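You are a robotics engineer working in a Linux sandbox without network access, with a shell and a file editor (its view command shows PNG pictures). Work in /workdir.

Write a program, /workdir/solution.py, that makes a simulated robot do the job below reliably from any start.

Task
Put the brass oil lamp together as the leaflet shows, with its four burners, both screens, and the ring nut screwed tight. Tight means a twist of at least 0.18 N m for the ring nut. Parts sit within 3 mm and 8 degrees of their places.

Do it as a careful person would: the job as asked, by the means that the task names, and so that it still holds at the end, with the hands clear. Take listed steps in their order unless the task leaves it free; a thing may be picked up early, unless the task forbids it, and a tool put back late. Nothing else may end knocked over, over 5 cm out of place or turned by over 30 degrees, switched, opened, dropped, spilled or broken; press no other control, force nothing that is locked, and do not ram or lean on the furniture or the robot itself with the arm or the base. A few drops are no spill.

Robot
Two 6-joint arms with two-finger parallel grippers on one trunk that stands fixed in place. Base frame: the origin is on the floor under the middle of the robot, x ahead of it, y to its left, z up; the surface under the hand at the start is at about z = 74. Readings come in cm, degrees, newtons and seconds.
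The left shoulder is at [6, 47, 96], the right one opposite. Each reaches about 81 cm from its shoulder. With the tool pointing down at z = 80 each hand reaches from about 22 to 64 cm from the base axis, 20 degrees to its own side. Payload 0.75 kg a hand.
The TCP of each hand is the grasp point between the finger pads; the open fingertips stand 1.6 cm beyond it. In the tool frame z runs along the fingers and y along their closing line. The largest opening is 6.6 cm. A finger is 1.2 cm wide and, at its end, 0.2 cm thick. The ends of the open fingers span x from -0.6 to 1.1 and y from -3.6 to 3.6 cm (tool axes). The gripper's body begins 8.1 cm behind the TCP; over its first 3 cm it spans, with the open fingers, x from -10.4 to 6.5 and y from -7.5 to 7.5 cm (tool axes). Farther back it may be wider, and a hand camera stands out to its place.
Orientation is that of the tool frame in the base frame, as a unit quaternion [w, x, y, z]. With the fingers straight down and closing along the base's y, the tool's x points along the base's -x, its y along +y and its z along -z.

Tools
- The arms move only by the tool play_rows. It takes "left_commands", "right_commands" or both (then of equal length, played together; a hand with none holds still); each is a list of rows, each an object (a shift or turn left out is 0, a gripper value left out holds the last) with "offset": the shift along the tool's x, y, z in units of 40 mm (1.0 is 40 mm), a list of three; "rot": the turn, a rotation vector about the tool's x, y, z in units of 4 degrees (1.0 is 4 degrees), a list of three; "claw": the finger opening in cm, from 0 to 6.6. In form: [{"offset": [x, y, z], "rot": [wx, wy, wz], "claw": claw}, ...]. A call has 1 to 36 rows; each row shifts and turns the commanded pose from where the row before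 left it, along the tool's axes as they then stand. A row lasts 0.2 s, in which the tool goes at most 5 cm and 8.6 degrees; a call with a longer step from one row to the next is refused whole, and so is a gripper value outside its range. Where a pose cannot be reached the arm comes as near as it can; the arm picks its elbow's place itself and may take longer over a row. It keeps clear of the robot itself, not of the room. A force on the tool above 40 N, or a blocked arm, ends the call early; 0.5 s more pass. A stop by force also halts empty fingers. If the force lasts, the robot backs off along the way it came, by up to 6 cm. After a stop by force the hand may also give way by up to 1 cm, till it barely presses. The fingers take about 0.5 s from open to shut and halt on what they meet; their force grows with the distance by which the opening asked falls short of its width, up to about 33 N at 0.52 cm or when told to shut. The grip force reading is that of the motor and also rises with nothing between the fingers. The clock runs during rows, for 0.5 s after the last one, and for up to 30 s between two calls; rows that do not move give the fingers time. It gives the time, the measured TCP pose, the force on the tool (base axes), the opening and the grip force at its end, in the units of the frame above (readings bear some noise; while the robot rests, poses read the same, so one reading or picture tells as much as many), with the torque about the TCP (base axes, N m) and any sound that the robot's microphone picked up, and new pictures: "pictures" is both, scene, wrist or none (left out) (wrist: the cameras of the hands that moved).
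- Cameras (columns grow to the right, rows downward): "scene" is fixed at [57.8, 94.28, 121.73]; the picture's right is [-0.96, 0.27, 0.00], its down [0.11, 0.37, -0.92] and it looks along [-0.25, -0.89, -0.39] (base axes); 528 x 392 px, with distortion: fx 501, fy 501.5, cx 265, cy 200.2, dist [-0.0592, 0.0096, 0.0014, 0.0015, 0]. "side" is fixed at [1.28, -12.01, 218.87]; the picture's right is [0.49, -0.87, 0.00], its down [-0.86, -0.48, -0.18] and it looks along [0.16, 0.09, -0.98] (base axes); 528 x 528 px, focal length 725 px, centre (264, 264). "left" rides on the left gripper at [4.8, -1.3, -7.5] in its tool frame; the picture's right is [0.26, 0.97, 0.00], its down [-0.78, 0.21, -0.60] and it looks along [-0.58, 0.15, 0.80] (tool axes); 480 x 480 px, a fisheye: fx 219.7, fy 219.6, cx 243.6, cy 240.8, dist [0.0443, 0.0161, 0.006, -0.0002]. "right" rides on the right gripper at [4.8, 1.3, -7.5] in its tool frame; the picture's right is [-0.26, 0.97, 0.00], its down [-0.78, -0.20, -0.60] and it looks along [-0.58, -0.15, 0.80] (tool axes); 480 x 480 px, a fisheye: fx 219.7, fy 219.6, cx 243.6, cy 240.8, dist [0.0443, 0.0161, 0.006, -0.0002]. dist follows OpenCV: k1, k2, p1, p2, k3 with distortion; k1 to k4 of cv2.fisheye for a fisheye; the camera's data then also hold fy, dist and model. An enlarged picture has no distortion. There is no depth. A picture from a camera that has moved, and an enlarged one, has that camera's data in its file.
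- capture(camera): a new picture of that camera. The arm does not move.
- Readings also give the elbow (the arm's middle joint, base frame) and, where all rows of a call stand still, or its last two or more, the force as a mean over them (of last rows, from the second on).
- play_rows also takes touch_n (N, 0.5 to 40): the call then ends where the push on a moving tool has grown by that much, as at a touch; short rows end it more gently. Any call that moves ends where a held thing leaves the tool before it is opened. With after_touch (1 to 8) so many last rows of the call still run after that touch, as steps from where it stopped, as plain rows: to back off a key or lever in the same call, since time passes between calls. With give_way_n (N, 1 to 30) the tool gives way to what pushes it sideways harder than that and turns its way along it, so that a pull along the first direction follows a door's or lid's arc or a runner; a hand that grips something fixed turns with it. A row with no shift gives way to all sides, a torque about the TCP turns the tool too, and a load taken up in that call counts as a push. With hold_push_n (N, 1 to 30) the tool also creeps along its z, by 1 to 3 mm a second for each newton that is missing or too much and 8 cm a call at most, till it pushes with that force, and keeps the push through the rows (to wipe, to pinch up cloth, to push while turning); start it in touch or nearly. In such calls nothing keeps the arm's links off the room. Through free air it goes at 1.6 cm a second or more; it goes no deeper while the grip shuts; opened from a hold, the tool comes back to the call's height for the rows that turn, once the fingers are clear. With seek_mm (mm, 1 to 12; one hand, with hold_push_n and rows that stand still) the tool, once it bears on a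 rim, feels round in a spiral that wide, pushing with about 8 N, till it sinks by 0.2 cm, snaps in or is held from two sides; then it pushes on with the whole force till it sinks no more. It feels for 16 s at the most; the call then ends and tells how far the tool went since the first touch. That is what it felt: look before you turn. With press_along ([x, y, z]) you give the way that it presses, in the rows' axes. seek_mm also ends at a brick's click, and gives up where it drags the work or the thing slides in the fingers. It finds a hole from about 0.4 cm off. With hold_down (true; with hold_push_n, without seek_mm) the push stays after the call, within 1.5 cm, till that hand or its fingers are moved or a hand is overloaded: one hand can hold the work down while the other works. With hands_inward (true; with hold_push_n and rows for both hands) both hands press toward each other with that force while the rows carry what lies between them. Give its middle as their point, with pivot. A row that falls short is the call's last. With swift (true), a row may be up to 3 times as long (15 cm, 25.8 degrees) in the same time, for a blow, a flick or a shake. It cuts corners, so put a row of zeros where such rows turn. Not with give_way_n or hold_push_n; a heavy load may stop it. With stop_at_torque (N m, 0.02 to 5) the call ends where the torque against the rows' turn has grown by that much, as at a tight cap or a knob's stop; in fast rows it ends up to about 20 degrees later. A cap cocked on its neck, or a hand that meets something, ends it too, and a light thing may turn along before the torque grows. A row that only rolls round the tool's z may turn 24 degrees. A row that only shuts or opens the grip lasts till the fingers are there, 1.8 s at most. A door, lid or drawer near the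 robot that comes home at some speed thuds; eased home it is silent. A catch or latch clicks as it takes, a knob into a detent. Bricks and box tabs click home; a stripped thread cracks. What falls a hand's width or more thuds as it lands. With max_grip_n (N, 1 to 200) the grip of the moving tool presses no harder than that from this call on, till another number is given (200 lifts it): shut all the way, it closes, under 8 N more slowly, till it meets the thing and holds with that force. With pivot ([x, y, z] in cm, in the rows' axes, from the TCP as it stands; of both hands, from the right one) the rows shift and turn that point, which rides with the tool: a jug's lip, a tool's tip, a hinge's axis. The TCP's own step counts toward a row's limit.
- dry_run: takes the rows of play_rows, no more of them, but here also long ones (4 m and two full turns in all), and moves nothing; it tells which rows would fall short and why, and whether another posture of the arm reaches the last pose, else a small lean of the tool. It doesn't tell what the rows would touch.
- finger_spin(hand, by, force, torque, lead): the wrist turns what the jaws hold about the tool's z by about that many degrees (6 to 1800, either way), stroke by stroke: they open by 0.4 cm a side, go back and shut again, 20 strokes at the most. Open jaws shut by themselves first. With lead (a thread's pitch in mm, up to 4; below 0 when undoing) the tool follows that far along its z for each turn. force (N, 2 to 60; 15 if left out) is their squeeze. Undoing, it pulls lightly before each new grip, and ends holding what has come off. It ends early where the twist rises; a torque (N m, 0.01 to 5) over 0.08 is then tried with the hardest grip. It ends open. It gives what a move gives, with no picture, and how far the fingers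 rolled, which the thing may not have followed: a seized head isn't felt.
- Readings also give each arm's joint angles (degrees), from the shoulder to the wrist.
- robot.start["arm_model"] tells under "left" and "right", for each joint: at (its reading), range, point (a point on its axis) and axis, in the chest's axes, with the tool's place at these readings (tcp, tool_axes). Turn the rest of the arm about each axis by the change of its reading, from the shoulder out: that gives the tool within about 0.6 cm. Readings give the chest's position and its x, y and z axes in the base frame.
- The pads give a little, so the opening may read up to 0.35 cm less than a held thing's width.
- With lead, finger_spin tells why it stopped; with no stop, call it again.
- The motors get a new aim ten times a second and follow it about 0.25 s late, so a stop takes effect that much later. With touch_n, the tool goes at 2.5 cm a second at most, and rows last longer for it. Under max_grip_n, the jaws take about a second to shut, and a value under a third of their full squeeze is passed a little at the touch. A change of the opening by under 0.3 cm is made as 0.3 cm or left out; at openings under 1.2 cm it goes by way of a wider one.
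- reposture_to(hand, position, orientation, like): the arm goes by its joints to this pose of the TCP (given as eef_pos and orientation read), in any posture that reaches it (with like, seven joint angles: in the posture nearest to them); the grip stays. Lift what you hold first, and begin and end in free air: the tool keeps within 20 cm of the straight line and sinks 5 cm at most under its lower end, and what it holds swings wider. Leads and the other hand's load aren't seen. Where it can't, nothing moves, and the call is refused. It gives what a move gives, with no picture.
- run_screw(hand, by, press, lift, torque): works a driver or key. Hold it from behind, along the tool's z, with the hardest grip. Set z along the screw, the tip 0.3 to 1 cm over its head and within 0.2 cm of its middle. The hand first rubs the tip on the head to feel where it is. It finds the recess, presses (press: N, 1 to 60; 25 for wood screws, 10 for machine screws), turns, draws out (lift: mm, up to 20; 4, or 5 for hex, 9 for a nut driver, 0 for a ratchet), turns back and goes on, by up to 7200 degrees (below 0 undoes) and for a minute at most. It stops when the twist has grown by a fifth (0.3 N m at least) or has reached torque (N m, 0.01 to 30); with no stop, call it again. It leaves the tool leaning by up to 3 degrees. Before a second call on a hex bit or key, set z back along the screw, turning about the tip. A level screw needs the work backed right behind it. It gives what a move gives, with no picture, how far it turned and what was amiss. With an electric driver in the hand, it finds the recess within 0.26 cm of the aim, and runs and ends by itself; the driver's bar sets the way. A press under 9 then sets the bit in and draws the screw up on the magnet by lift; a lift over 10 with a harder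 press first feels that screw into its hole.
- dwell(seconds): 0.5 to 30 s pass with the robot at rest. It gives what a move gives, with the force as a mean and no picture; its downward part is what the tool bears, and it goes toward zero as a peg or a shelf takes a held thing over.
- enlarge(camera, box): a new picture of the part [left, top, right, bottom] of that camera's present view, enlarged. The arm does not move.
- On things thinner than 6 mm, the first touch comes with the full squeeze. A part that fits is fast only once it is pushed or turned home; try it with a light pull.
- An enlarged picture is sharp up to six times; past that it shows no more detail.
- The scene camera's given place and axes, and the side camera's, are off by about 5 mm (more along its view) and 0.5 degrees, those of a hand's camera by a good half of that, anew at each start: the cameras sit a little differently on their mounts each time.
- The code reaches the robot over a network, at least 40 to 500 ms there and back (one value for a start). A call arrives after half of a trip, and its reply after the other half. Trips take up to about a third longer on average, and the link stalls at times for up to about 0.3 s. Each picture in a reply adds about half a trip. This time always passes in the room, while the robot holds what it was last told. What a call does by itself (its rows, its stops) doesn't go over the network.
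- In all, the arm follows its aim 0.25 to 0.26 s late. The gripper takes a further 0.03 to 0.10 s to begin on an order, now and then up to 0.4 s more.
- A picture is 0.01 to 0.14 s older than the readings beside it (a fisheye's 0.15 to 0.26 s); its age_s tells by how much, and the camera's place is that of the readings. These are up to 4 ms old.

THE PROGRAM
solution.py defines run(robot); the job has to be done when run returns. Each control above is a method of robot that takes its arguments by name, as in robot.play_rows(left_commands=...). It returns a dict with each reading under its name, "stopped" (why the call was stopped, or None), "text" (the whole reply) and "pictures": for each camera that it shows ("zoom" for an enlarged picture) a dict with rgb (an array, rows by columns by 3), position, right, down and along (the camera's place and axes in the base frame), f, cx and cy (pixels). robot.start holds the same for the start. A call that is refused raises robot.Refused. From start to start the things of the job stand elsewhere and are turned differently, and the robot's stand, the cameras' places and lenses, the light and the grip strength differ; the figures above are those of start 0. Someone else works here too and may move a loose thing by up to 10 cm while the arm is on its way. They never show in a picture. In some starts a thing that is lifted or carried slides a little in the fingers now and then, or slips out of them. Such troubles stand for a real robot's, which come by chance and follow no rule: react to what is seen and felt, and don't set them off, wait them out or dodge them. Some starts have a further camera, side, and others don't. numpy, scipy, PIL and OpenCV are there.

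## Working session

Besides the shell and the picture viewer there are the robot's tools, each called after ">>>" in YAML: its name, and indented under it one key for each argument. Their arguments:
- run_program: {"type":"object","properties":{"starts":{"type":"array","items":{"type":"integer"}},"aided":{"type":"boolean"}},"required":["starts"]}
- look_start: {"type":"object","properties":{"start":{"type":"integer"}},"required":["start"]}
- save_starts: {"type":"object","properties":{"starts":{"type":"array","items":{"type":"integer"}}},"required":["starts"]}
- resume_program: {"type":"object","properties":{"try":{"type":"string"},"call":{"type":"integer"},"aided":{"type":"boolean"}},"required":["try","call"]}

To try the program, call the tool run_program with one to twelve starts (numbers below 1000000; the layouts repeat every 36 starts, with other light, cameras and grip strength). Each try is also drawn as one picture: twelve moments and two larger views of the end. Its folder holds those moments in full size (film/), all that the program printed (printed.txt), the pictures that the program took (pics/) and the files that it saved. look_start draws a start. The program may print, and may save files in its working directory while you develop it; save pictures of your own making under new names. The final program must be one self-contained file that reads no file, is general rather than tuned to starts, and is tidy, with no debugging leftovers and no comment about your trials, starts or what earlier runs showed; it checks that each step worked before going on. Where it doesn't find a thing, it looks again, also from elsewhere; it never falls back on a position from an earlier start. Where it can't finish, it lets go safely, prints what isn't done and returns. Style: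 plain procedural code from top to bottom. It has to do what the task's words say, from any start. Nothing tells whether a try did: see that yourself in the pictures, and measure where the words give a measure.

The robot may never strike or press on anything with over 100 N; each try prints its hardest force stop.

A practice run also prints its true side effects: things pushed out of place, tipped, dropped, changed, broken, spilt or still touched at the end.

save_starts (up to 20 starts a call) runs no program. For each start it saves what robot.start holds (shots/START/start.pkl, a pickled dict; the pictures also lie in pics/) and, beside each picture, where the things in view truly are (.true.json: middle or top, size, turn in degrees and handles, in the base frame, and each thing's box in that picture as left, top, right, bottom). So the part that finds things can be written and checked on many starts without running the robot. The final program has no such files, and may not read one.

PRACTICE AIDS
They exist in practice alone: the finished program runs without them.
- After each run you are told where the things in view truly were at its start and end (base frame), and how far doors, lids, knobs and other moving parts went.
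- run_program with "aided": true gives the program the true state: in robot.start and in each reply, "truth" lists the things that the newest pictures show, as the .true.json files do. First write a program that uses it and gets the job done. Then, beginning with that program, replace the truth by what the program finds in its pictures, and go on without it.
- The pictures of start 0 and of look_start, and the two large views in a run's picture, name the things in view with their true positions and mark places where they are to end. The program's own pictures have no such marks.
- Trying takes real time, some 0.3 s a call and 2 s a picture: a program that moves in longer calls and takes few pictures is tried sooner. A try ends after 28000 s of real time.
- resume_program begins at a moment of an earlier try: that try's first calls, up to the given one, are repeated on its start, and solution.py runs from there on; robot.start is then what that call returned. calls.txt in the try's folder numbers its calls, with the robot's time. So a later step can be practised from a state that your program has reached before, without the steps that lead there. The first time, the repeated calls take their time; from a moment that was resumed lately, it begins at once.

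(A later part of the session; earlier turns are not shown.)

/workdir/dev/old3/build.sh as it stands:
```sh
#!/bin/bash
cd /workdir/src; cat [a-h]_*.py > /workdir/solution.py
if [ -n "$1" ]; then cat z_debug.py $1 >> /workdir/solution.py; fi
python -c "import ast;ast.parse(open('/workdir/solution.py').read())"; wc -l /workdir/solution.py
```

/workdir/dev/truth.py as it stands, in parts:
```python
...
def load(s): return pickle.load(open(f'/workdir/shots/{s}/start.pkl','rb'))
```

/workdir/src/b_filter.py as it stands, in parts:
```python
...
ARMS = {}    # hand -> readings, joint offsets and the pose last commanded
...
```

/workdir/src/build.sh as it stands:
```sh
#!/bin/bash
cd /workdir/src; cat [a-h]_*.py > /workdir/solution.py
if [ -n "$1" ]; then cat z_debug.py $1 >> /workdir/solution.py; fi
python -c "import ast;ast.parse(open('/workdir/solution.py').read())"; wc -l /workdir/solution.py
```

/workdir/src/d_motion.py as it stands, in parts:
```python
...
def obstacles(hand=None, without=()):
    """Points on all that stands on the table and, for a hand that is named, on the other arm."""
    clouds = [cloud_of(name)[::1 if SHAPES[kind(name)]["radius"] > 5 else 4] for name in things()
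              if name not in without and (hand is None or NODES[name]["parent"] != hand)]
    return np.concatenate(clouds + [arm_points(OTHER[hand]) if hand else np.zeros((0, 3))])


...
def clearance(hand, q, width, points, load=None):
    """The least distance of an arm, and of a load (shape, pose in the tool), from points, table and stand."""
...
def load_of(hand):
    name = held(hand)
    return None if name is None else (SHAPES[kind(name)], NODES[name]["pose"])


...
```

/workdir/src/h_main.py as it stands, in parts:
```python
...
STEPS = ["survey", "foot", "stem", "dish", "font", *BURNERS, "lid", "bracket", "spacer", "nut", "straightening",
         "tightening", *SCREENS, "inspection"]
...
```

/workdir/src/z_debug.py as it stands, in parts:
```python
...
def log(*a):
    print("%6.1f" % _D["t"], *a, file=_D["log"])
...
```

>>> run_program:
  starts: [1000,1001,1002,1003,1004,1005,1006,1007,1008,1009,1010,1011]

```text
start 1000: the program ran to its end; ended at 1284 s after 847 calls; force stops 0; side effects: none; picture: runs/042_start1000/film.png
truly, at the start (base frame, cm): lamp foot middle [39.9, -9.3, 84.5], turned 106.0 degrees; baluster stem middle [54.0, 23.1, 76.2], turned 49.0 degrees; drip dish middle [34.7, 35.7, 75.2], turned 166.0 degrees; oil font middle [38.7, 9.2, 76.1], turned -48.0 degrees; wick burner middle [29.8, -33.4, 75.6], turned -165.0 degrees; wick burner middle [58.8, -20.9, 75.6], turned 120.0 degrees; wick burner middle [60.9, -10.8, 75.6], turned -135.0 degrees; wick burner middle [50.0, -7.3, 75.6], turned 73.0 degrees; copper lid middle [56.5, 30.0, 74.9], turned -81.0 degrees; screen bracket middle [53.4, 9.0, 74.7], turned 64.0 degrees; ball spacer middle [39.9, -38.8, 75.4], turned 54.0 degrees; green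 screen middle [43.5, -21.5, 78.2], turned -90.0 degrees; green screen middle [43.5, -27.5, 78.2], turned -90.0 degrees; ring nut middle [55.5, -32.2, 74.9], turned 37.0 degrees; burner holder middle [37.8, -24.2, 74.8], turned -90.0 degrees
truly, at the end (base frame, cm): lamp foot middle [33.6, -8.6, 84.5], turned 106.0 degrees; baluster stem middle [33.6, -8.6, 78.8], turned -116.0 degrees; drip dish middle [33.7, -8.6, 82.3], turned 60.0 degrees; oil font middle [33.6, -8.7, 85.6], turned -75.0 degrees; wick burner middle [36.7, -3.2, 87.1], turned 172.0 degrees; wick burner middle [30.5, -14.0, 87.1], turned 149.0 degrees; wick burner middle [28.2, -5.6, 87.1], turned -123.0 degrees; wick burner middle [39.0, -11.8, 87.1], turned 87.0 degrees; copper lid middle [33.6, -8.7, 88.6], turned -141.0 degrees; screen bracket middle [33.6, -8.6, 90.2], turned 105.0 degrees; ball spacer middle [33.6, -8.6, 92.3], turned 129.0 degrees; green screen middle [31.7, -1.4, 93.4], turned -75.0 degrees; green screen middle [35.5, -15.9, 93.4], turned -75.0 degrees; ring nut middle [33.7, -8.6, 96.7], turned 25.0 degrees; burner holder middle [37.8, -24.3, 74.8], turned -90.0 degrees
the lamp is put together

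start 1001: the program ran to its end; ended at 1329 s after 845 calls; force stops 0; side effects: none; picture: runs/042_start1001/film.png
truly, at the start (base frame, cm): lamp foot middle [39.7, 10.7, 84.5], turned 91.0 degrees; baluster stem middle [26.9, 6.8, 76.2], turned 65.0 degrees; drip dish middle [36.4, 52.3, 75.2], turned 14.0 degrees; oil font middle [46.5, 32.3, 76.1], turned -172.0 degrees; wick burner middle [35.8, 22.3, 75.6], turned 70.0 degrees; wick burner middle [59.0, 0.2, 75.6], turned -27.0 degrees; wick burner middle [29.9, 1.2, 75.6], turned 33.0 degrees; wick burner middle [46.6, 23.6, 75.6], turned 49.0 degrees; copper lid middle [51.9, 49.4, 74.9], turned -109.0 degrees; screen bracket middle [51.9, 4.1, 74.7], turned 85.0 degrees; ball spacer middle [30.2, -22.3, 75.4], turned -107.0 degrees; green screen middle [43.4, -5.1, 78.2], turned -92.0 degrees; green screen middle [43.2, -11.1, 78.2], turned -92.0 degrees; ring nut middle [42.4, -20.8, 74.9], turned 41.0 degrees; burner holder middle [37.6, -7.6, 74.8], turned -92.0 degrees
truly, at the end (base frame, cm): lamp foot middle [39.7, 10.7, 84.5], turned 90.0 degrees; baluster stem middle [39.7, 10.7, 78.8], turned 34.0 degrees; drip dish middle [39.7, 10.7, 82.3], turned 13.0 degrees; oil font middle [39.7, 10.7, 85.6], turned 165.0 degrees; wick burner middle [45.0, 13.8, 87.1], turned 99.0 degrees; wick burner middle [42.7, 5.3, 87.1], turned -29.0 degrees; wick burner middle [34.3, 7.6, 87.1], turned 18.0 degrees; wick burner middle [36.6, 16.1, 87.1], turned 34.0 degrees; copper lid middle [39.7, 10.7, 88.6], turned -155.0 degrees; screen bracket middle [39.7, 10.7, 90.2], turned 165.0 degrees; ball spacer middle [39.7, 10.7, 92.3], turned -3.0 degrees; green screen middle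 [46.9, 8.7, 93.4], turned 164.0 degrees; green screen middle [32.5, 12.7, 93.4], turned -15.0 degrees; ring nut middle [39.7, 10.8, 96.7], turned 96.0 degrees
the lamp is put together

start 1002: the program ran to its end; ended at 1314 s after 867 calls; force stops 0; side effects: none; picture: runs/042_start1002/film.png
truly, at the start (base frame, cm): lamp foot middle [41.9, 5.4, 84.5], turned 3.0 degrees; baluster stem middle [55.8, 19.5, 76.2], turned 174.0 degrees; drip dish middle [34.3, 37.6, 75.2], turned -96.0 degrees; oil font middle [50.7, 34.6, 76.1], turned 104.0 degrees; wick burner middle [47.7, 15.7, 75.6], turned 41.0 degrees; wick burner middle [40.1, -22.6, 75.6], turned -111.0 degrees; wick burner middle [36.7, 14.5, 75.6], turned 141.0 degrees; wick burner middle [27.7, -19.5, 75.6], turned 39.0 degrees; copper lid middle [52.9, 47.4, 74.9], turned -87.0 degrees; screen bracket middle [55.8, -13.1, 74.7], turned 86.0 degrees; ball spacer middle [47.4, -20.3, 75.4], turned -170.0 degrees; green screen middle [44.4, -7.1, 78.2], turned -93.0 degrees; green screen middle [44.0, -13.1, 78.2], turned -93.0 degrees; ring nut middle [29.2, 4.1, 74.9], turned -148.0 degrees; burner holder middle [38.5, -9.5, 74.8], turned -93.0 degrees
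truly, at the end (base frame, cm): lamp foot middle [31.2, 5.1, 84.5], turned 5.0 degrees; baluster stem middle [31.3, 5.1, 78.8], turned -26.0 degrees; drip dish middle [31.2, 5.1, 82.3], turned -80.0 degrees; oil font middle [31.2, 5.1, 85.6], turned 90.0 degrees; wick burner middle [26.9, 9.5, 87.1], turned 27.0 degrees; wick burner middle [26.8, 0.8, 87.1], turned -82.0 degrees; wick burner middle [35.7, 9.5, 87.1], turned -174.0 degrees; wick burner middle [35.6, 0.7, 87.1], turned 84.0 degrees; copper lid middle [31.2, 5.1, 88.6], turned -146.0 degrees; screen bracket middle [31.2, 5.1, 90.2], turned 0.0 degrees; ball spacer middle [31.2, 5.1, 92.3], turned -140.0 degrees; green screen middle [23.7, 5.1, 93.4], turned 0.0 degrees; green screen middle [38.7, 5.1, 93.4], turned 0.0 degrees; ring nut middle [31.3, 5.1, 96.7], turned -9.0 degrees
the arm was stopped: stopped in row 6 (right hand): the held thing left the tool; the commanded pose is now the measured one
the lamp is put together

start 1003: the program ran to its end; ended at 1284 s after 795 calls; force stops 0; side effects: none; picture: runs/042_start1003/film.png
truly, at the start (base frame, cm): lamp foot middle [46.7, 0.0, 84.5], turned -74.0 degrees; baluster stem middle [34.8, -8.2, 76.2], turned -26.0 degrees; drip dish middle [35.7, 33.8, 75.2], turned 83.0 degrees; oil font middle [47.8, 17.2, 76.1], turned -76.0 degrees; wick burner middle [58.2, -6.6, 75.6], turned 7.0 degrees; wick burner middle [38.1, 14.5, 75.6], turned -62.0 degrees; wick burner middle [34.1, 13.1, 75.6], turned 162.0 degrees; wick burner middle [28.8, -39.3, 75.6], turned -141.0 degrees; copper lid middle [54.0, 39.4, 74.9], turned -124.0 degrees; screen bracket middle [44.5, -39.0, 74.7], turned -142.0 degrees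; ball spacer middle [50.6, -24.9, 75.4], turned -52.0 degrees; green screen middle [43.5, -16.5, 78.2], turned -90.0 degrees; green screen middle [43.5, -22.5, 78.2], turned -90.0 degrees; ring nut middle [53.0, -13.0, 74.9], turned -135.0 degrees; burner holder middle [37.8, -19.2, 74.8], turned -90.0 degrees
truly, at the end (base frame, cm): lamp foot middle [30.2, 2.5, 84.5], turned -74.0 degrees; baluster stem middle [30.2, 2.5, 78.8], turned -58.0 degrees; drip dish middle [30.2, 2.5, 82.3], turned -99.0 degrees; oil font middle [30.2, 2.5, 85.6], turned -92.0 degrees; wick burner middle [25.7, -1.8, 87.1], turned 35.0 degrees; wick burner middle [26.0, 6.9, 87.1], turned -138.0 degrees; wick burner middle [34.7, 6.7, 87.1], turned 176.0 degrees; wick burner middle [34.5, -2.1, 87.1], turned -52.0 degrees; copper lid middle [30.2, 2.5, 88.6], turned 174.0 degrees; screen bracket middle [30.2, 2.5, 90.2], turned 178.0 degrees; ball spacer middle [30.2, 2.5, 92.3], turned 6.0 degrees; green screen middle [37.7, 2.2, 93.4], turned -2.0 degrees; green screen middle [22.7, 2.7, 93.4], turned -2.0 degrees; ring nut middle [30.1, 2.5, 96.7], turned -180.0 degrees; burner holder middle [37.7, -19.3, 74.8], turned -90.0 degrees
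there is no free way for the left arm
the lamp is put together

start 1004: the program ran to its end; ended at 1254 s after 853 calls; force stops 0; side effects: none; picture: runs/042_start1004/film.png
truly, at the start (base frame, cm): lamp foot middle [52.4, 2.7, 84.5], turned 61.0 degrees; baluster stem middle [37.0, 4.3, 76.2], turned 95.0 degrees; drip dish middle [39.8, 41.8, 75.2], turned 178.0 degrees; oil font middle [47.0, 22.4, 76.1], turned -75.0 degrees; wick burner middle [49.2, -40.4, 75.6], turned -13.0 degrees; wick burner middle [33.2, 10.8, 75.6], turned -122.0 degrees; wick burner middle [40.4, -24.8, 75.6], turned 39.0 degrees; wick burner middle [59.0, -17.4, 75.6], turned -137.0 degrees; copper lid middle [64.0, 37.8, 74.9], turned -88.0 degrees; screen bracket middle [66.2, -25.9, 74.7], turned 70.0 degrees; ball spacer middle [30.4, -21.0, 75.4], turned 97.0 degrees; green screen middle [49.6, -10.2, 78.2], turned -90.0 degrees; green screen middle [49.6, -16.2, 78.2], turned -90.0 degrees; ring nut middle [54.9, -25.1, 74.9], turned -168.0 degrees; burner holder middle [43.8, -13.0, 74.8], turned -90.0 degrees
truly, at the end (base frame, cm): lamp foot middle [34.9, 5.7, 84.5], turned 58.0 degrees; baluster stem middle [34.9, 5.7, 78.8], turned -88.0 degrees; drip dish middle [34.9, 5.6, 82.3], turned -168.0 degrees; oil font middle [34.9, 5.6, 85.6], turned -134.0 degrees; wick burner middle [28.7, 5.5, 87.1], turned 22.0 degrees; wick burner middle [34.8, 11.8, 87.1], turned -113.0 degrees; wick burner middle [41.1, 5.7, 87.1], turned 144.0 degrees; wick burner middle [35.0, -0.6, 87.1], turned -101.0 degrees; copper lid middle [34.9, 5.6, 88.6], turned -134.0 degrees; screen bracket middle [34.9, 5.7, 90.2], turned 136.0 degrees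; ball spacer middle [34.9, 5.7, 92.3], turned 66.0 degrees; green screen middle [29.5, 10.8, 93.4], turned -44.0 degrees; green screen middle [40.3, 0.4, 93.4], turned -44.0 degrees; ring nut middle [34.9, 5.7, 96.7], turned 53.0 degrees; burner holder middle [43.8, -13.0, 74.8], turned -90.0 degrees
the lamp is put together

start 1005: the program ran to its end; ended at 1544 s after 913 calls; force stops 0; side effects: none; picture: runs/042_start1005/film.png
truly, at the start (base frame, cm): lamp foot middle [45.6, -1.8, 84.5], turned -85.0 degrees; baluster stem middle [27.6, 0.9, 76.2], turned 4.0 degrees; drip dish middle [36.6, 31.6, 75.2], turned -108.0 degrees; oil font middle [54.8, 15.6, 76.1], turned -87.0 degrees; wick burner middle [44.0, 7.5, 75.6], turned -124.0 degrees; wick burner middle [40.1, 10.8, 75.6], turned 46.0 degrees; wick burner middle [60.0, -19.5, 75.6], turned -23.0 degrees; wick burner middle [34.2, 2.9, 75.6], turned -111.0 degrees; copper lid middle [52.0, 28.3, 74.9], turned -129.0 degrees; screen bracket middle [56.3, -2.5, 74.7], turned -83.0 degrees; ball spacer middle [32.0, -7.2, 75.4], turned -95.0 degrees; green screen middle [42.9, -16.2, 78.2], turned -93.0 degrees; green screen middle [42.6, -22.2, 78.2], turned -93.0 degrees; ring nut middle [53.9, -28.3, 74.9], turned -145.0 degrees; burner holder middle [37.0, -18.6, 74.8], turned -93.0 degrees; leaflet middle [73.9, -6.7, 87.3], turned -89.0 degrees
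truly, at the end (base frame, cm): lamp foot middle [29.8, 3.9, 84.5], turned -86.0 degrees; baluster stem middle [29.8, 3.9, 78.8], turned 49.0 degrees; drip dish middle [29.8, 3.8, 82.3], turned 86.0 degrees; oil font middle [29.8, 3.9, 85.6], turned -120.0 degrees; wick burner middle [23.8, 2.2, 87.1], turned -110.0 degrees; wick burner middle [35.8, 5.6, 87.1], turned 76.0 degrees; wick burner middle [31.5, -2.1, 87.1], turned 8.0 degrees; wick burner middle [28.2, 9.9, 87.1], turned -111.0 degrees; copper lid middle [29.8, 3.9, 88.6], turned -175.0 degrees; screen bracket middle [29.8, 3.8, 90.2], turned -30.0 degrees; ball spacer middle [29.8, 3.9, 92.3], turned -125.0 degrees; green screen middle [23.5, 7.5, 93.4], turned -30.0 degrees; green screen middle [36.3, 0.1, 93.4], turned -30.0 degrees; ring nut middle [29.8, 3.8, 96.7], turned -177.0 degrees; burner holder middle [37.1, -18.5, 74.8], turned -92.0 degrees
the font is not between the fingers
the lamp is put together

start 1006: the program ran to its end; ended at 1457 s after 1000 calls; force stops 0; side effects: none; picture: runs/042_start1006/film.png
truly, at the start (base frame, cm): lamp foot middle [52.4, 0.1, 84.5], turned -135.0 degrees; baluster stem middle [34.9, 15.8, 76.2], turned -135.0 degrees; drip dish middle [35.1, 43.5, 75.2], turned -79.0 degrees; oil font middle [49.8, 23.4, 76.1], turned 97.0 degrees; wick burner middle [40.5, 8.0, 75.6], turned 83.0 degrees; wick burner middle [28.0, -5.7, 75.6], turned 40.0 degrees; wick burner middle [51.4, 12.8, 75.6], turned 147.0 degrees; wick burner middle [35.6, -9.7, 74.8], turned -4.0 degrees; copper lid middle [54.1, 36.3, 74.9], turned -87.0 degrees; screen bracket middle [32.3, -34.9, 74.7], turned -40.0 degrees; ball spacer middle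 [54.2, -20.0, 75.4], turned -157.0 degrees; green screen middle [45.1, -14.9, 78.2], turned -84.0 degrees; green screen middle [45.7, -20.8, 78.2], turned -84.0 degrees; ring nut middle [38.2, -0.8, 74.9], turned 70.0 degrees; burner holder middle [39.7, -18.2, 74.8], turned -84.0 degrees
truly, at the end (base frame, cm): lamp foot middle [32.6, 6.2, 84.5], turned -139.0 degrees; baluster stem middle [32.6, 6.2, 78.8], turned -117.0 degrees; drip dish middle [32.5, 6.3, 82.3], turned -64.0 degrees; oil font middle [32.5, 6.3, 85.6], turned 88.0 degrees; wick burner middle [28.3, 10.8, 87.1], turned 51.0 degrees; wick burner middle [28.0, 2.0, 87.1], turned 54.0 degrees; wick burner middle [37.1, 10.5, 87.1], turned 59.0 degrees; wick burner middle [36.8, 1.8, 87.1], turned 128.0 degrees; copper lid middle [32.6, 6.2, 88.6], turned -134.0 degrees; screen bracket middle [32.6, 6.3, 90.2], turned -2.0 degrees; ball spacer middle [32.6, 6.3, 92.3], turned 155.0 degrees; green screen middle [39.9, 6.0, 93.4], turned -2.0 degrees; green screen middle [25.0, 6.5, 93.4], turned -2.0 degrees; ring nut middle [32.5, 6.3, 96.7], turned 131.0 degrees; burner holder middle [39.6, -18.2, 74.8], turned -84.0 degrees
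the arm was stopped: stopped in row 6 (left hand): the held thing left the tool; the commanded pose is now the measured one
the grip on the nut's ring is amiss
the lamp is put together

start 1007: the program ran to its end; ended at 1431 s after 851 calls; force stops 0; side effects: none; picture: runs/042_start1007/film.png
truly, at the start (base frame, cm): lamp foot middle [41.7, 3.0, 84.5], turned -123.0 degrees; baluster stem middle [31.5, 18.6, 76.2], turned -109.0 degrees; drip dish middle [32.2, 31.6, 75.2], turned -174.0 degrees; oil font middle [50.4, 21.8, 76.1], turned -33.0 degrees; wick burner middle [38.2, 15.7, 75.6], turned 11.0 degrees; wick burner middle [47.7, -15.1, 75.6], turned 122.0 degrees; wick burner middle [49.2, -23.4, 75.6], turned 111.0 degrees; wick burner middle [33.7, -23.5, 75.6], turned -23.0 degrees; copper lid middle [50.2, 39.3, 74.9], turned -96.0 degrees; screen bracket middle [55.1, -8.0, 74.7], turned 100.0 degrees; ball spacer middle [28.8, 8.3, 75.4], turned 18.0 degrees; green screen middle [41.5, -11.2, 78.2], turned -91.0 degrees; green screen middle [41.5, -17.2, 78.2], turned -91.0 degrees; ring nut middle [36.0, -29.7, 74.9], turned -155.0 degrees; burner holder middle [35.8, -13.9, 74.8], turned -91.0 degrees
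truly, at the end (base frame, cm): lamp foot middle [31.6, 4.9, 84.5], turned -123.0 degrees; baluster stem middle [31.7, 4.9, 78.8], turned 11.0 degrees; drip dish middle [31.6, 4.8, 82.3], turned 21.0 degrees; oil font middle [31.7, 4.8, 85.6], turned -46.0 degrees; wick burner middle [31.8, 11.1, 87.1], turned 41.0 degrees; wick burner middle [37.9, 4.8, 87.1], turned 165.0 degrees; wick burner middle [31.6, -1.3, 87.1], turned 155.0 degrees; wick burner middle [25.5, 4.9, 87.1], turned -53.0 degrees; copper lid middle [31.7, 4.9, 88.6], turned -156.0 degrees; screen bracket middle [31.6, 4.9, 90.2], turned 134.0 degrees; ball spacer middle [31.7, 4.8, 92.3], turned 17.0 degrees; green screen middle [36.8, -0.5, 93.4], turned -46.0 degrees; green screen middle [26.4, 10.3, 93.4], turned -46.0 degrees; ring nut middle [31.7, 4.9, 96.7], turned 37.0 degrees; burner holder middle [35.8, -13.9, 74.8], turned -91.0 degrees
the lamp is put together

start 1008: the program ran to its end; ended at 1364 s after 859 calls; force stops 0; side effects: none; picture: runs/042_start1008/film.png
truly, at the start (base frame, cm): lamp foot middle [27.6, -0.4, 84.5], turned -89.0 degrees; baluster stem middle [20.4, 19.4, 76.2], turned -78.0 degrees; drip dish middle [30.9, 36.5, 75.2], turned 148.0 degrees; oil font middle [37.8, 18.6, 76.1], turned -2.0 degrees; wick burner middle [43.1, 4.8, 75.6], turned 166.0 degrees; wick burner middle [34.1, 9.1, 75.6], turned 20.0 degrees; wick burner middle [28.4, 14.6, 75.6], turned 82.0 degrees; wick burner middle [42.6, -31.1, 75.6], turned -30.0 degrees; copper lid middle [49.7, 27.9, 74.9], turned -88.0 degrees; screen bracket middle [26.5, -29.0, 74.7], turned 12.0 degrees; ball spacer middle [52.0, -27.6, 75.4], turned 48.0 degrees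; green screen middle [37.1, -12.7, 78.2], turned -87.0 degrees; green screen middle [37.4, -18.7, 78.2], turned -87.0 degrees; ring nut middle [39.4, -2.5, 74.9], turned -165.0 degrees; burner holder middle [31.5, -15.7, 74.8], turned -87.0 degrees; leaflet middle [69.3, 0.9, 87.3], turned -76.0 degrees
truly, at the end (base frame, cm): lamp foot middle [27.6, -2.5, 84.5], turned -91.0 degrees; baluster stem middle [27.7, -2.5, 78.8], turned -50.0 degrees; drip dish middle [27.6, -2.5, 82.3], turned -34.0 degrees; oil font middle [27.6, -2.5, 85.6], turned -2.0 degrees; wick burner middle [23.3, 1.9, 87.1], turned 168.0 degrees; wick burner middle [32.1, 1.7, 87.1], turned 31.0 degrees; wick burner middle [31.9, -7.1, 87.1], turned 74.0 degrees; wick burner middle [23.1, -6.8, 87.1], turned 11.0 degrees; copper lid middle [27.6, -2.5, 88.6], turned -136.0 degrees; screen bracket middle [27.6, -2.5, 90.2], turned -2.0 degrees; ball spacer middle [27.6, -2.5, 92.3], turned 106.0 degrees; green screen middle [19.9, -2.3, 93.4], turned -2.0 degrees; green screen middle [35.3, -2.8, 93.4], turned -2.0 degrees; ring nut middle [27.7, -2.5, 96.7], turned 35.0 degrees; burner holder middle [31.5, -15.7, 74.8], turned -87.0 degrees
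the lamp is put together

start 1009: the program ran to its end; ended at 1522 s after 960 calls; force stops 0; side effects: none; picture: runs/042_start1009/film.png
truly, at the start (base frame, cm): lamp foot middle [52.6, 7.1, 84.5], turned -7.0 degrees; baluster stem middle [35.8, 7.2, 76.2], turned -141.0 degrees; drip dish middle [34.1, 37.7, 75.2], turned 84.0 degrees; oil font middle [52.3, 24.0, 76.1], turned 41.0 degrees; wick burner middle [31.7, 26.5, 75.6], turned -160.0 degrees; wick burner middle [36.1, -23.0, 75.6], turned -147.0 degrees; wick burner middle [46.2, -22.5, 75.6], turned -129.0 degrees; wick burner middle [42.0, -0.9, 75.6], turned 38.0 degrees; copper lid middle [55.2, 47.1, 74.9], turned -86.0 degrees; screen bracket middle [57.6, -13.3, 74.7], turned -116.0 degrees; ball spacer middle [48.8, -17.4, 75.4], turned 151.0 degrees; green screen middle [39.5, -8.0, 78.2], turned -76.0 degrees; green screen middle [40.9, -13.8, 78.2], turned -76.0 degrees; ring nut middle [38.7, -31.7, 74.9], turned 142.0 degrees; burner holder middle [34.6, -12.0, 74.8], turned -76.0 degrees
truly, at the end (base frame, cm): lamp foot middle [29.4, 6.2, 84.5], turned -47.0 degrees; baluster stem middle [29.4, 6.3, 78.8], turned 101.0 degrees; drip dish middle [29.4, 6.2, 82.3], turned 100.0 degrees; oil font middle [29.5, 6.2, 85.6], turned 0.0 degrees; wick burner middle [25.1, 10.6, 87.1], turned -175.0 degrees; wick burner middle [25.1, 1.9, 87.1], turned -117.0 degrees; wick burner middle [33.9, 1.9, 87.1], turned -144.0 degrees; wick burner middle [33.9, 10.6, 87.1], turned -39.0 degrees; copper lid middle [29.5, 6.2, 88.6], turned -146.0 degrees; screen bracket middle [29.5, 6.2, 90.2], turned 180.0 degrees; ball spacer middle [29.4, 6.2, 92.3],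 turned 92.0 degrees; green screen middle [37.0, 6.2, 93.4], turned 0.0 degrees; green screen middle [21.7, 6.3, 93.4], turned 0.0 degrees; ring nut middle [29.5, 6.3, 96.7], turned 54.0 degrees; burner holder middle [34.7, -15.8, 74.8], turned -87.0 degrees
the lamp has been moved
the lamp is put together

start 1010: the program ran to its end; ended at 1244 s after 828 calls; force stops 0; side effects: none; picture: runs/042_start1010/film.png
truly, at the start (base frame, cm): lamp foot middle [38.2, 9.9, 84.5], turned 169.0 degrees; baluster stem middle [49.9, 4.1, 76.2], turned 169.0 degrees; drip dish middle [34.9, 39.9, 75.2], turned 122.0 degrees; oil font middle [54.2, 26.2, 76.1], turned 10.0 degrees; wick burner middle [24.6, 15.5, 75.6], turned -116.0 degrees; wick burner middle [53.5, -14.9, 75.6], turned -152.0 degrees; wick burner middle [44.2, 25.3, 75.6], turned 70.0 degrees; wick burner middle [49.4, 9.4, 75.6], turned 85.0 degrees; copper lid middle [60.3, 39.7, 74.9], turned -71.0 degrees; screen bracket middle [48.5, -24.8, 74.7], turned 31.0 degrees; ball spacer middle [27.9, -22.3, 75.4], turned -127.0 degrees; green screen middle [41.1, -5.0, 78.2], turned -91.0 degrees; green screen middle [41.0, -11.0, 78.2], turned -91.0 degrees; ring nut middle [61.1, -6.4, 74.9], turned 72.0 degrees; burner holder middle [35.3, -7.6, 74.8], turned -91.0 degrees
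truly, at the end (base frame, cm): lamp foot middle [38.1, 9.9, 84.5], turned 168.0 degrees; baluster stem middle [38.2, 10.0, 78.8], turned 123.0 degrees; drip dish middle [38.1, 10.0, 82.3], turned 122.0 degrees; oil font middle [38.1, 10.0, 85.6], turned -13.0 degrees; wick burner middle [43.4, 13.3, 87.1], turned -26.0 degrees; wick burner middle [32.9, 6.8, 87.1], turned -120.0 degrees; wick burner middle [34.9, 15.2, 87.1], turned 82.0 degrees; wick burner middle [41.3, 4.7, 87.1], turned -133.0 degrees; copper lid middle [38.1, 10.0, 88.6], turned -101.0 degrees; screen bracket middle [38.1, 10.0, 90.2], turned -14.0 degrees; ball spacer middle [38.1, 10.0, 92.3], turned 158.0 degrees; green screen middle [45.4, 8.1, 93.4], turned 165.0 degrees; green screen middle [30.6, 11.9, 93.4], turned -14.0 degrees; ring nut middle [38.1, 10.0, 96.7], turned 98.0 degrees
the lamp is put together

start 1011: the program ran to its end; ended at 1438 s after 920 calls; force stops 0; side effects: none; picture: runs/042_start1011/film.png
truly, at the start (base frame, cm): lamp foot middle [51.1, 3.4, 84.5], turned 95.0 degrees; baluster stem middle [32.9, 10.8, 76.2], turned -15.0 degrees; drip dish middle [40.3, 28.7, 75.2], turned 91.0 degrees; oil font middle [57.5, 24.9, 76.1], turned -175.0 degrees; wick burner middle [39.6, -27.3, 75.6], turned -131.0 degrees; wick burner middle [37.0, -3.9, 75.6], turned 69.0 degrees; wick burner middle [39.3, 0.6, 75.6], turned 55.0 degrees; wick burner middle [62.2, 5.5, 75.6], turned 108.0 degrees; copper lid middle [65.0, 42.0, 74.9], turned -75.0 degrees; screen bracket middle [57.1, -17.1, 74.7], turned 95.0 degrees; ball spacer middle [30.5, 1.4, 75.4], turned 170.0 degrees; green screen middle [48.7, -10.4, 78.2], turned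 -87.0 degrees; green screen middle [49.1, -16.4, 78.2], turned -87.0 degrees; ring nut middle [48.8, -25.8, 74.9], turned 89.0 degrees; burner holder middle [43.1, -13.4, 74.8], turned -87.0 degrees
truly, at the end (base frame, cm): lamp foot middle [35.2, 12.6, 84.5], turned 93.0 degrees; baluster stem middle [35.2, 12.6, 78.8], turned -93.0 degrees; drip dish middle [35.2, 12.5, 82.3], turned 119.0 degrees; oil font middle [35.2, 12.5, 85.6], turned 146.0 degrees; wick burner middle [41.3, 13.7, 87.1], turned 2.0 degrees; wick burner middle [36.4, 6.4, 87.1], turned 95.0 degrees; wick burner middle [29.2, 11.3, 87.1], turned 52.0 degrees; wick burner middle [34.0, 18.6, 87.1], turned 59.0 degrees; copper lid middle [35.2, 12.5, 88.6], turned -123.0 degrees; screen bracket middle [35.2, 12.5, 90.2], turned 146.0 degrees; ball spacer middle [35.2, 12.5, 92.3], turned -148.0 degrees; green screen middle [28.9, 16.7, 93.4], turned -34.0 degrees; green screen middle [41.6, 8.2, 93.4], turned -34.0 degrees; ring nut middle [35.2, 12.6, 96.7], turned 63.0 degrees; burner holder middle [43.2, -13.4, 74.8], turned -87.0 degrees
the lamp is put together
```

```bash
cd /workdir; ls runs/042_start1009 runs/042_start1009/film; cat runs/042_start1009/printed.txt; head -5 runs/042_start1009/calls.txt; cat dev/endchk.py
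```

```text
runs/042_start1009:
calls.txt
film
film.png
pics
printed.txt
solution.py

runs/042_start1009/film:
00_0s.png
01_40s.png
02_73s.png
03_140s.png
04_229s.png
05_343s.png
06_543s.png
07_763s.png
08_995s.png
09_1163s.png
10_1362s.png
11_1522s.png
the lamp has been moved
the lamp is put together
1 1.1 s play_rows
2 4.6 s play_rows
3 5.6 s reposture_to
4 6.8 s play_rows
5 7.0 s enlarge
import sys,re
for run in sys.argv[1:]:
    L=open(f'/workdir/runs/{run}/log.txt').read()
    tr=re.findall(r'== TROUBLE (.*)',L); 
    tail=L[L.rfind('left offsets'):]
    y={}
    for l in tail.split('\n'):
        m=re.match(r'\s*[\d.]+ (font|bracket) .* yaw (\S+) tilt \S+ .*true .* yaw (\S+) tilt',l)
        if m: y[m[1]]=(float(m[2]),float(m[3]))
    d=None
    if len(y)==2: d=((y['bracket'][1]-y['font'][1]+45)%90-45, (y['bracket'][0]-y['font'][0])%90-45)
    print(run,'bracket off true/believed',d and '%.0f %.1f'%d,'stops',L.count('STOPPED')-len(re.findall('STOPPED.*(torque|twist)',L)),tr)
```

View /workdir/runs/042_start1009/film.png

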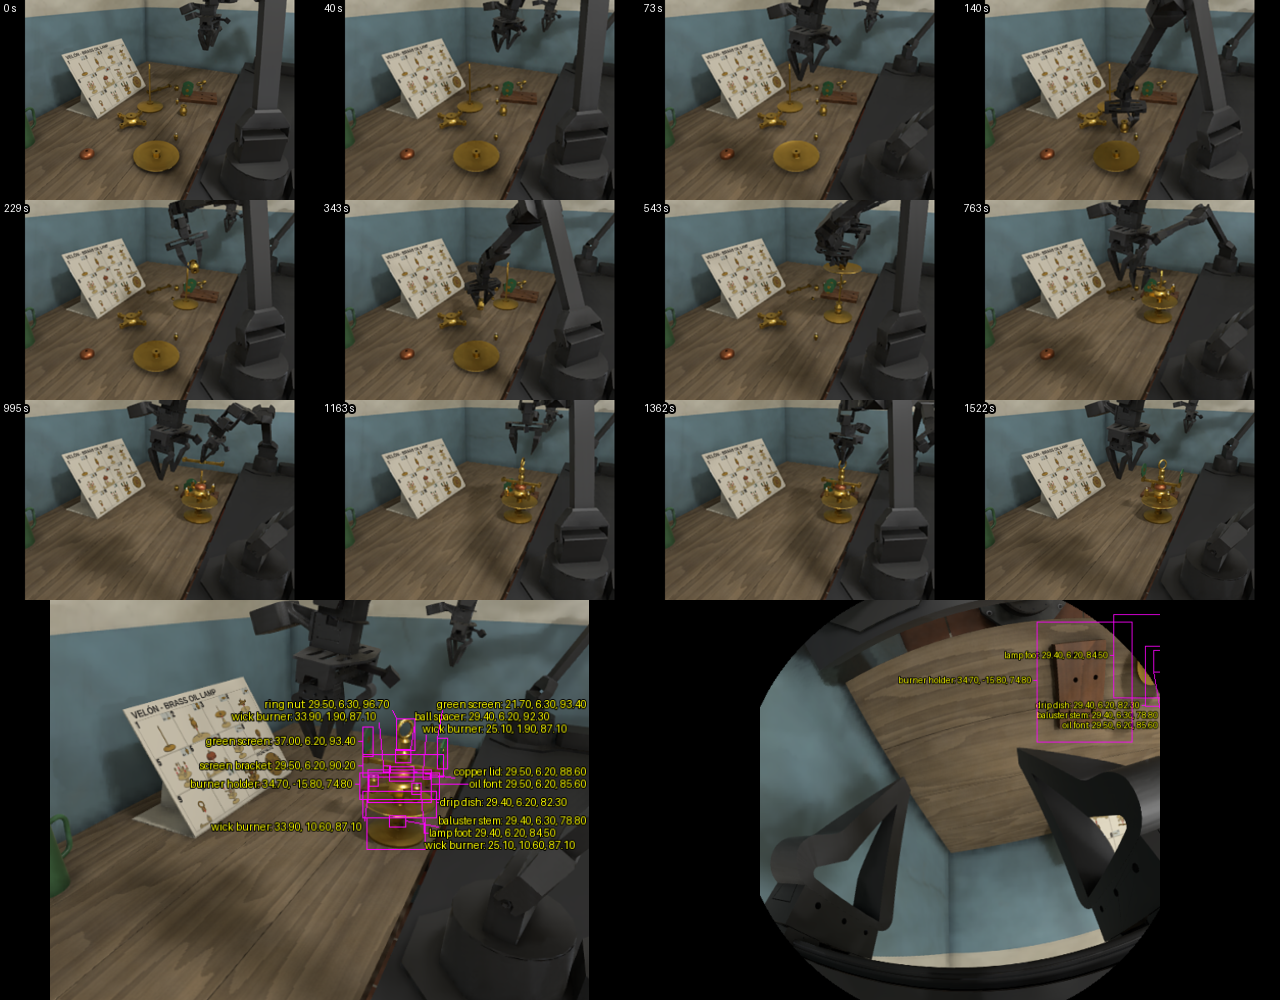

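```bash
cd /workdir; python - <<'E'
import cv2,numpy as np
d='runs/042_start1009/film/'
ims=[cv2.imread(d+f) for f in ['02_73s.png','03_140s.png','04_229s.png','05_343s.png','06_543s.png','11_1522s.png']]
print(ims[0].shape)
c=[cv2.resize(i[90:260,230:440],None,fx=2.4,fy=2.4,interpolation=cv2.INTER_CUBIC) for i in ims]
cv2.imwrite('dev/v.png',np.vstack([np.hstack(c[:3]),np.hstack(c[3:])]))
E
ls runs/042_start1009/pics | wc -l; ls runs/042_start1009/pics | head -8; sed -n 95,200p runs/042_start1009/calls.txt | awk '{printf "%s:%s:%s ", $1,$2,substr($4,1,4)}'
```

```text
(400, 640, 3)
1030
000_left.json
000_left.png
000_right.json
000_right.png
000_scene.json
000_scene.png
000_side.json
000_side.png
95:142.4:enla 96:156.4:play 97:161.6:play 98:162.5:repo 99:162.6:enla 100:164.7:play 101:166.6:play 102:166.7:enla 103:168.4:play 104:168.6:enla 105:170.1:play 106:171.2:play 107:172.2:play 108:180.1:play 109:181.6:play 110:183.1:play 111:185.5:play 112:185.6:enla 113:201.5:play 114:205.7:play 115:206.6:repo 116:206.8:enla 117:208.9:play 118:210.5:play 119:210.7:enla 120:212.6:play 121:212.8:enla 122:214.3:play 123:215.3:play 124:216.9:play 125:219.4:play 126:219.5:enla 127:229.2:play 128:233.5:play 129:233.7:enla 130:239.5:play 131:239.7:enla 132:240.1:enla 133:240.5:enla 134:241.1:enla 135:241.7:capt 136:242.0:enla 137:242.5:enla 138:242.9:enla 139:243.3:enla 140:250.0:play 141:255.4:play 142:255.7:capt 143:256.0:enla 144:256.3:enla 145:256.7:enla 146:257.1:enla 147:257.5:enla 148:257.8:enla 149:258.2:enla 150:258.6:enla 151:259.1:enla 152:264.4:play 153:264.5:capt 154:264.8:enla 155:265.2:enla 156:265.6:enla 157:266.0:enla 158:266.4:enla 159:266.7:enla 160:267.0:enla 161:267.5:enla 162:268.6:enla 163:275.1:play 164:275.2:capt 165:275.6:enla 166:276.0:enla 167:276.4:enla 168:276.7:enla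 169:277.2:enla 170:277.5:enla 171:278.6:enla 172:283.1:play 173:283.9:repo 174:288.9:play 175:297.4:play 176:299.5:play 177:301.1:play 178:302.6:play 179:304.5:play 180:306.8:play 181:307.0:enla 182:325.5:play 183:326.4:repo 184:326.6:enla 185:328.7:play 186:330.4:play 187:330.6:enla 188:332.5:play 189:332.6:enla 190:334.1:play 191:335.2:play 192:336.3:play 193:338.7:play 194:338.9:enla 195:342.6:play 196:342.8:enla 197:345.1:play 198:346.8:play 199:348.2:play 200:350.6:play 
```

View /workdir/dev/v.png

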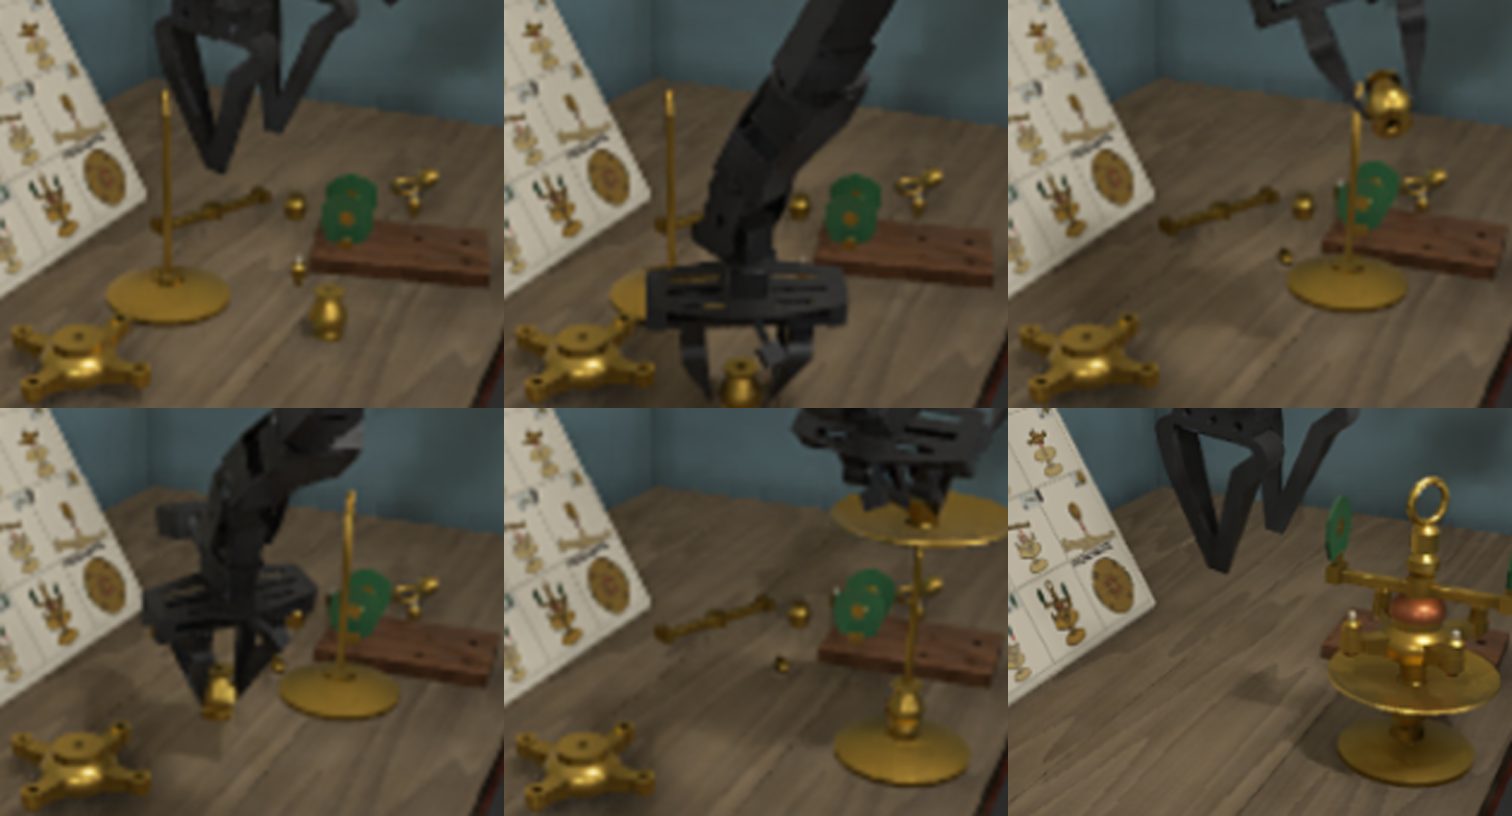

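```bash
cd /workdir/runs/042_start1009; ls pics | grep png | sed -n 60,110p | tr '\n' ' '; cat pics/$(ls pics | grep json | sed -n 80p); sed -n 70,96p calls.txt | awk '{printf "%s:%s:%s ", $1,$2,substr($4,1,4)}'; python - <<'E'
n=0
for l in open('calls.txt'):
    p=l.split()
    if p[3] in('enlarge','capture'):
        n+=1
        if 90<=int(p[0])<=142: print(p[0],p[1],n,end='; ')
E
```

```text
095_zoom.png 097_zoom.png 1000_zoom.png 1001_zoom.png 1002_zoom.png 1003_zoom.png 1004_zoom.png 1005_zoom.png 1006_zoom.png 1007_zoom.png 1008_zoom.png 1009_zoom.png 1010_zoom.png 1011_zoom.png 1012_zoom.png 1013_zoom.png 1014_zoom.png 103_zoom.png 106_zoom.png 113_zoom.png 118_zoom.png 122_zoom.png 124_zoom.png 133_zoom.png 138_zoom.png 141_zoom.png 144_zoom.png 149_zoom.png 153_zoom.png 155_zoom.png 156_zoom.png 157_zoom.png 158_zoom.png 159_right.png 161_zoom.png 162_zoom.png 163_zoom.png 164_zoom.png 168_right.png 169_zoom.png 170_zoom.png 171_zoom.png 172_zoom.png 173_zoom.png 174_zoom.png 175_zoom.png 176_zoom.png 177_zoom.png 179_right.png 180_zoom.png 181_zoom.png {"position": [40.68, -0.61, 86.56], "right": [-0.2928, 0.9407, 0.1714], "down": [0.1641, -0.1272, 0.9783], "along": [0.942, 0.3146, -0.1172], "f": 146.3, "cx": 313.5, "cy": 313.5, "age_s": 0.239}70:79.5:enla 71:79.8:enla 72:80.2:enla 73:80.5:enla 74:111.5:play 75:115.7:play 76:116.5:repo 77:116.7:enla 78:118.8:play 79:120.5:play 80:120.7:enla 81:122.6:play 82:122.8:enla 83:124.2:play 84:125.3:play 85:126.9:play 86:129.4:play 87:129.5:enla 88:132.9:play 89:133.1:enla 90:135.4:play 91:137.3:play 92:138.8:play 93:140.2:play 94:142.3:play 95:142.4:enla 96:156.4:play 95 142.4 60; 99 162.6 61; 102 166.7 62; 104 168.6 63; 112 185.6 64; 116 206.8 65; 119 210.7 66; 121 212.8 67; 126 219.5 68; 129 233.7 69; 131 239.7 70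; 132 240.1 71; 133 240.5 72; 134 241.1 73; 135 241.7 74; 136 242.0 75; 137 242.5 76; 138 242.9 77; 139 243.3 78; 142 255.7 79; 
```

```bash
cd /workdir/runs/042_start1009; python - <<'E'
import cv2,numpy as np,json
fs=['113_zoom','118_zoom','122_zoom','124_zoom','133_zoom','138_zoom','141_zoom','144_zoom','149_zoom','153_zoom','155_zoom','159_right']
c=[]
for f in fs:
    i=cv2.resize(cv2.imread('pics/'+f+'.png'),(380,380)); j=json.load(open('pics/'+f+'.json'))
    cv2.putText(i,f+str([round(x) for x in j['position']]),(4,16),0,.5,(0,255,255),1); c.append(i)
cv2.imwrite('/workdir/dev/v.png',np.vstack([np.hstack(c[k:k+4]) for k in (0,4,8)]))
E
```

```text
(no output)
```

View /workdir/dev/v.png

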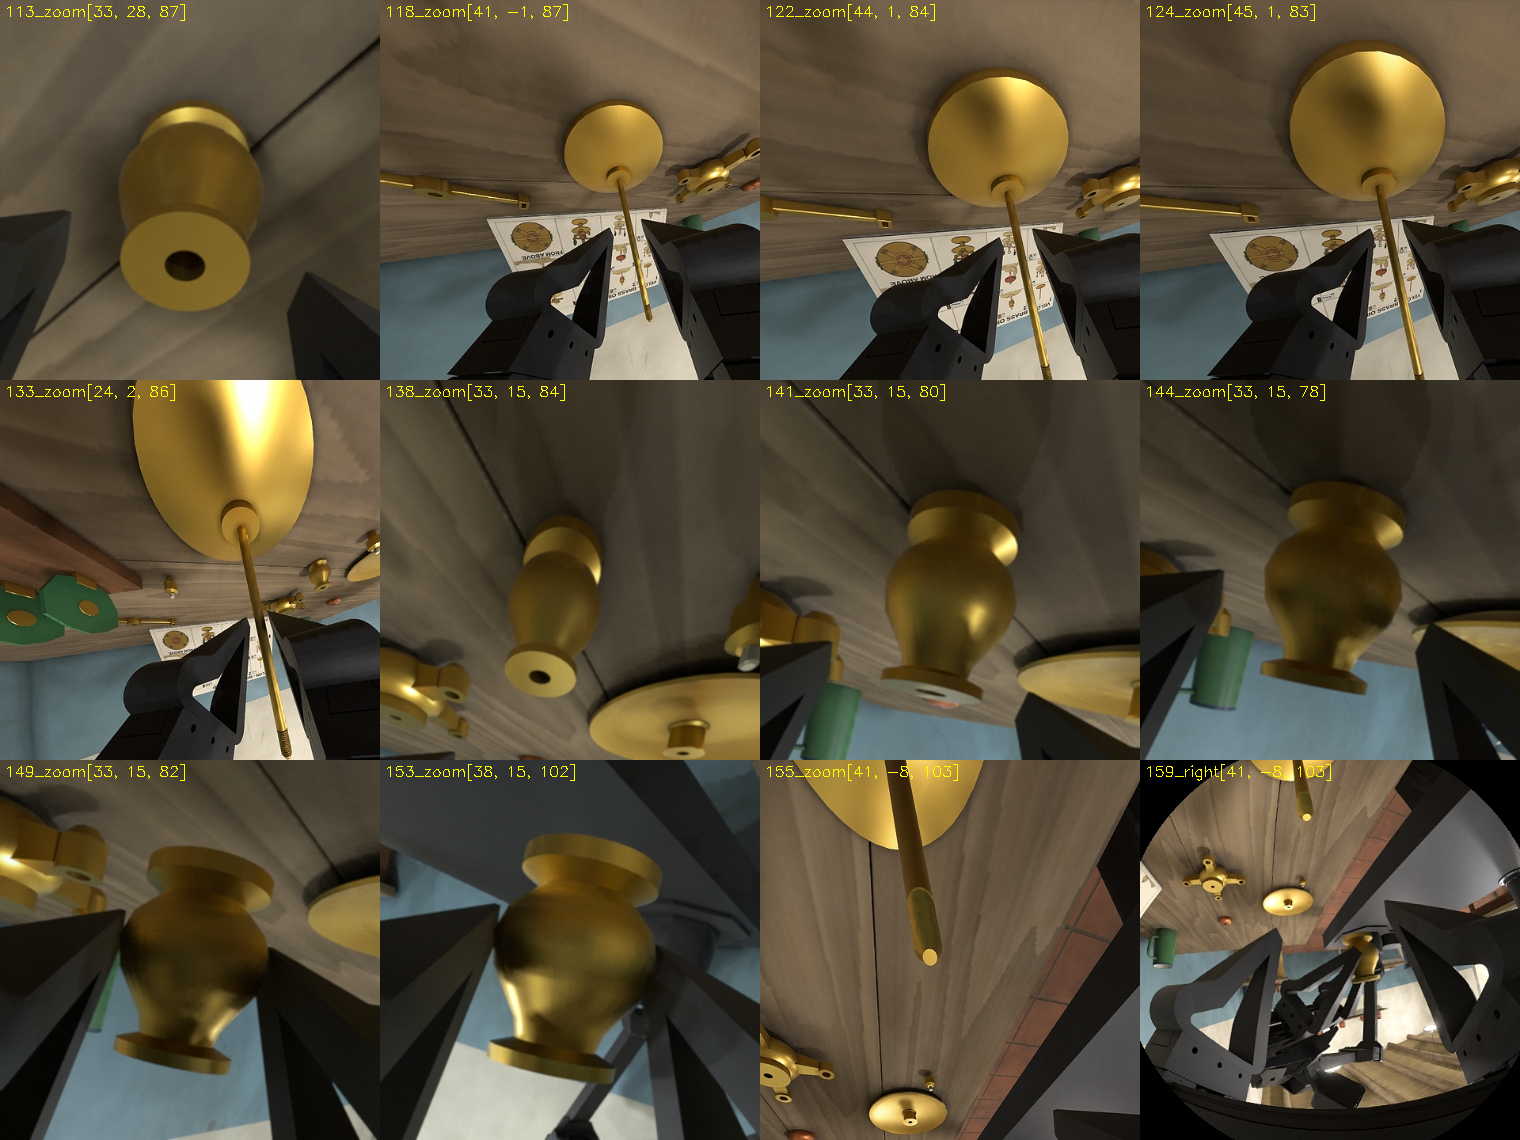

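```bash
cd /workdir/src; cat > x_stop.py <<'E'


STEPS[:] = ["survey", "foot", "stem"]
_route = route
def route(hand, goal):
    p = _route(hand, goal)
    if p is not None:
        pts = obstacles(hand); w = ARMS[hand]["width"]
        log("  route", hand, "n", len(p), "min clear %.2f" % min(clearance(hand, q, w, pts, load_of(hand)) for q in p), "w", w)
    return p
E
cat x_run.py; ./build.sh x_stop.py
```

```text
_run = run
def run(robot):
    robot = _Spy(robot)
    try: _run(robot)
    except Exception: print(_tb.format_exc()[-700:]); log(_tb.format_exc())
    report(all_truth(robot))
    print("t", _D["t"], "pics", _D["pics"], "cpu %.0f" % (_time.process_time() - _D["cpu"]))
2199 /workdir/solution.py
```

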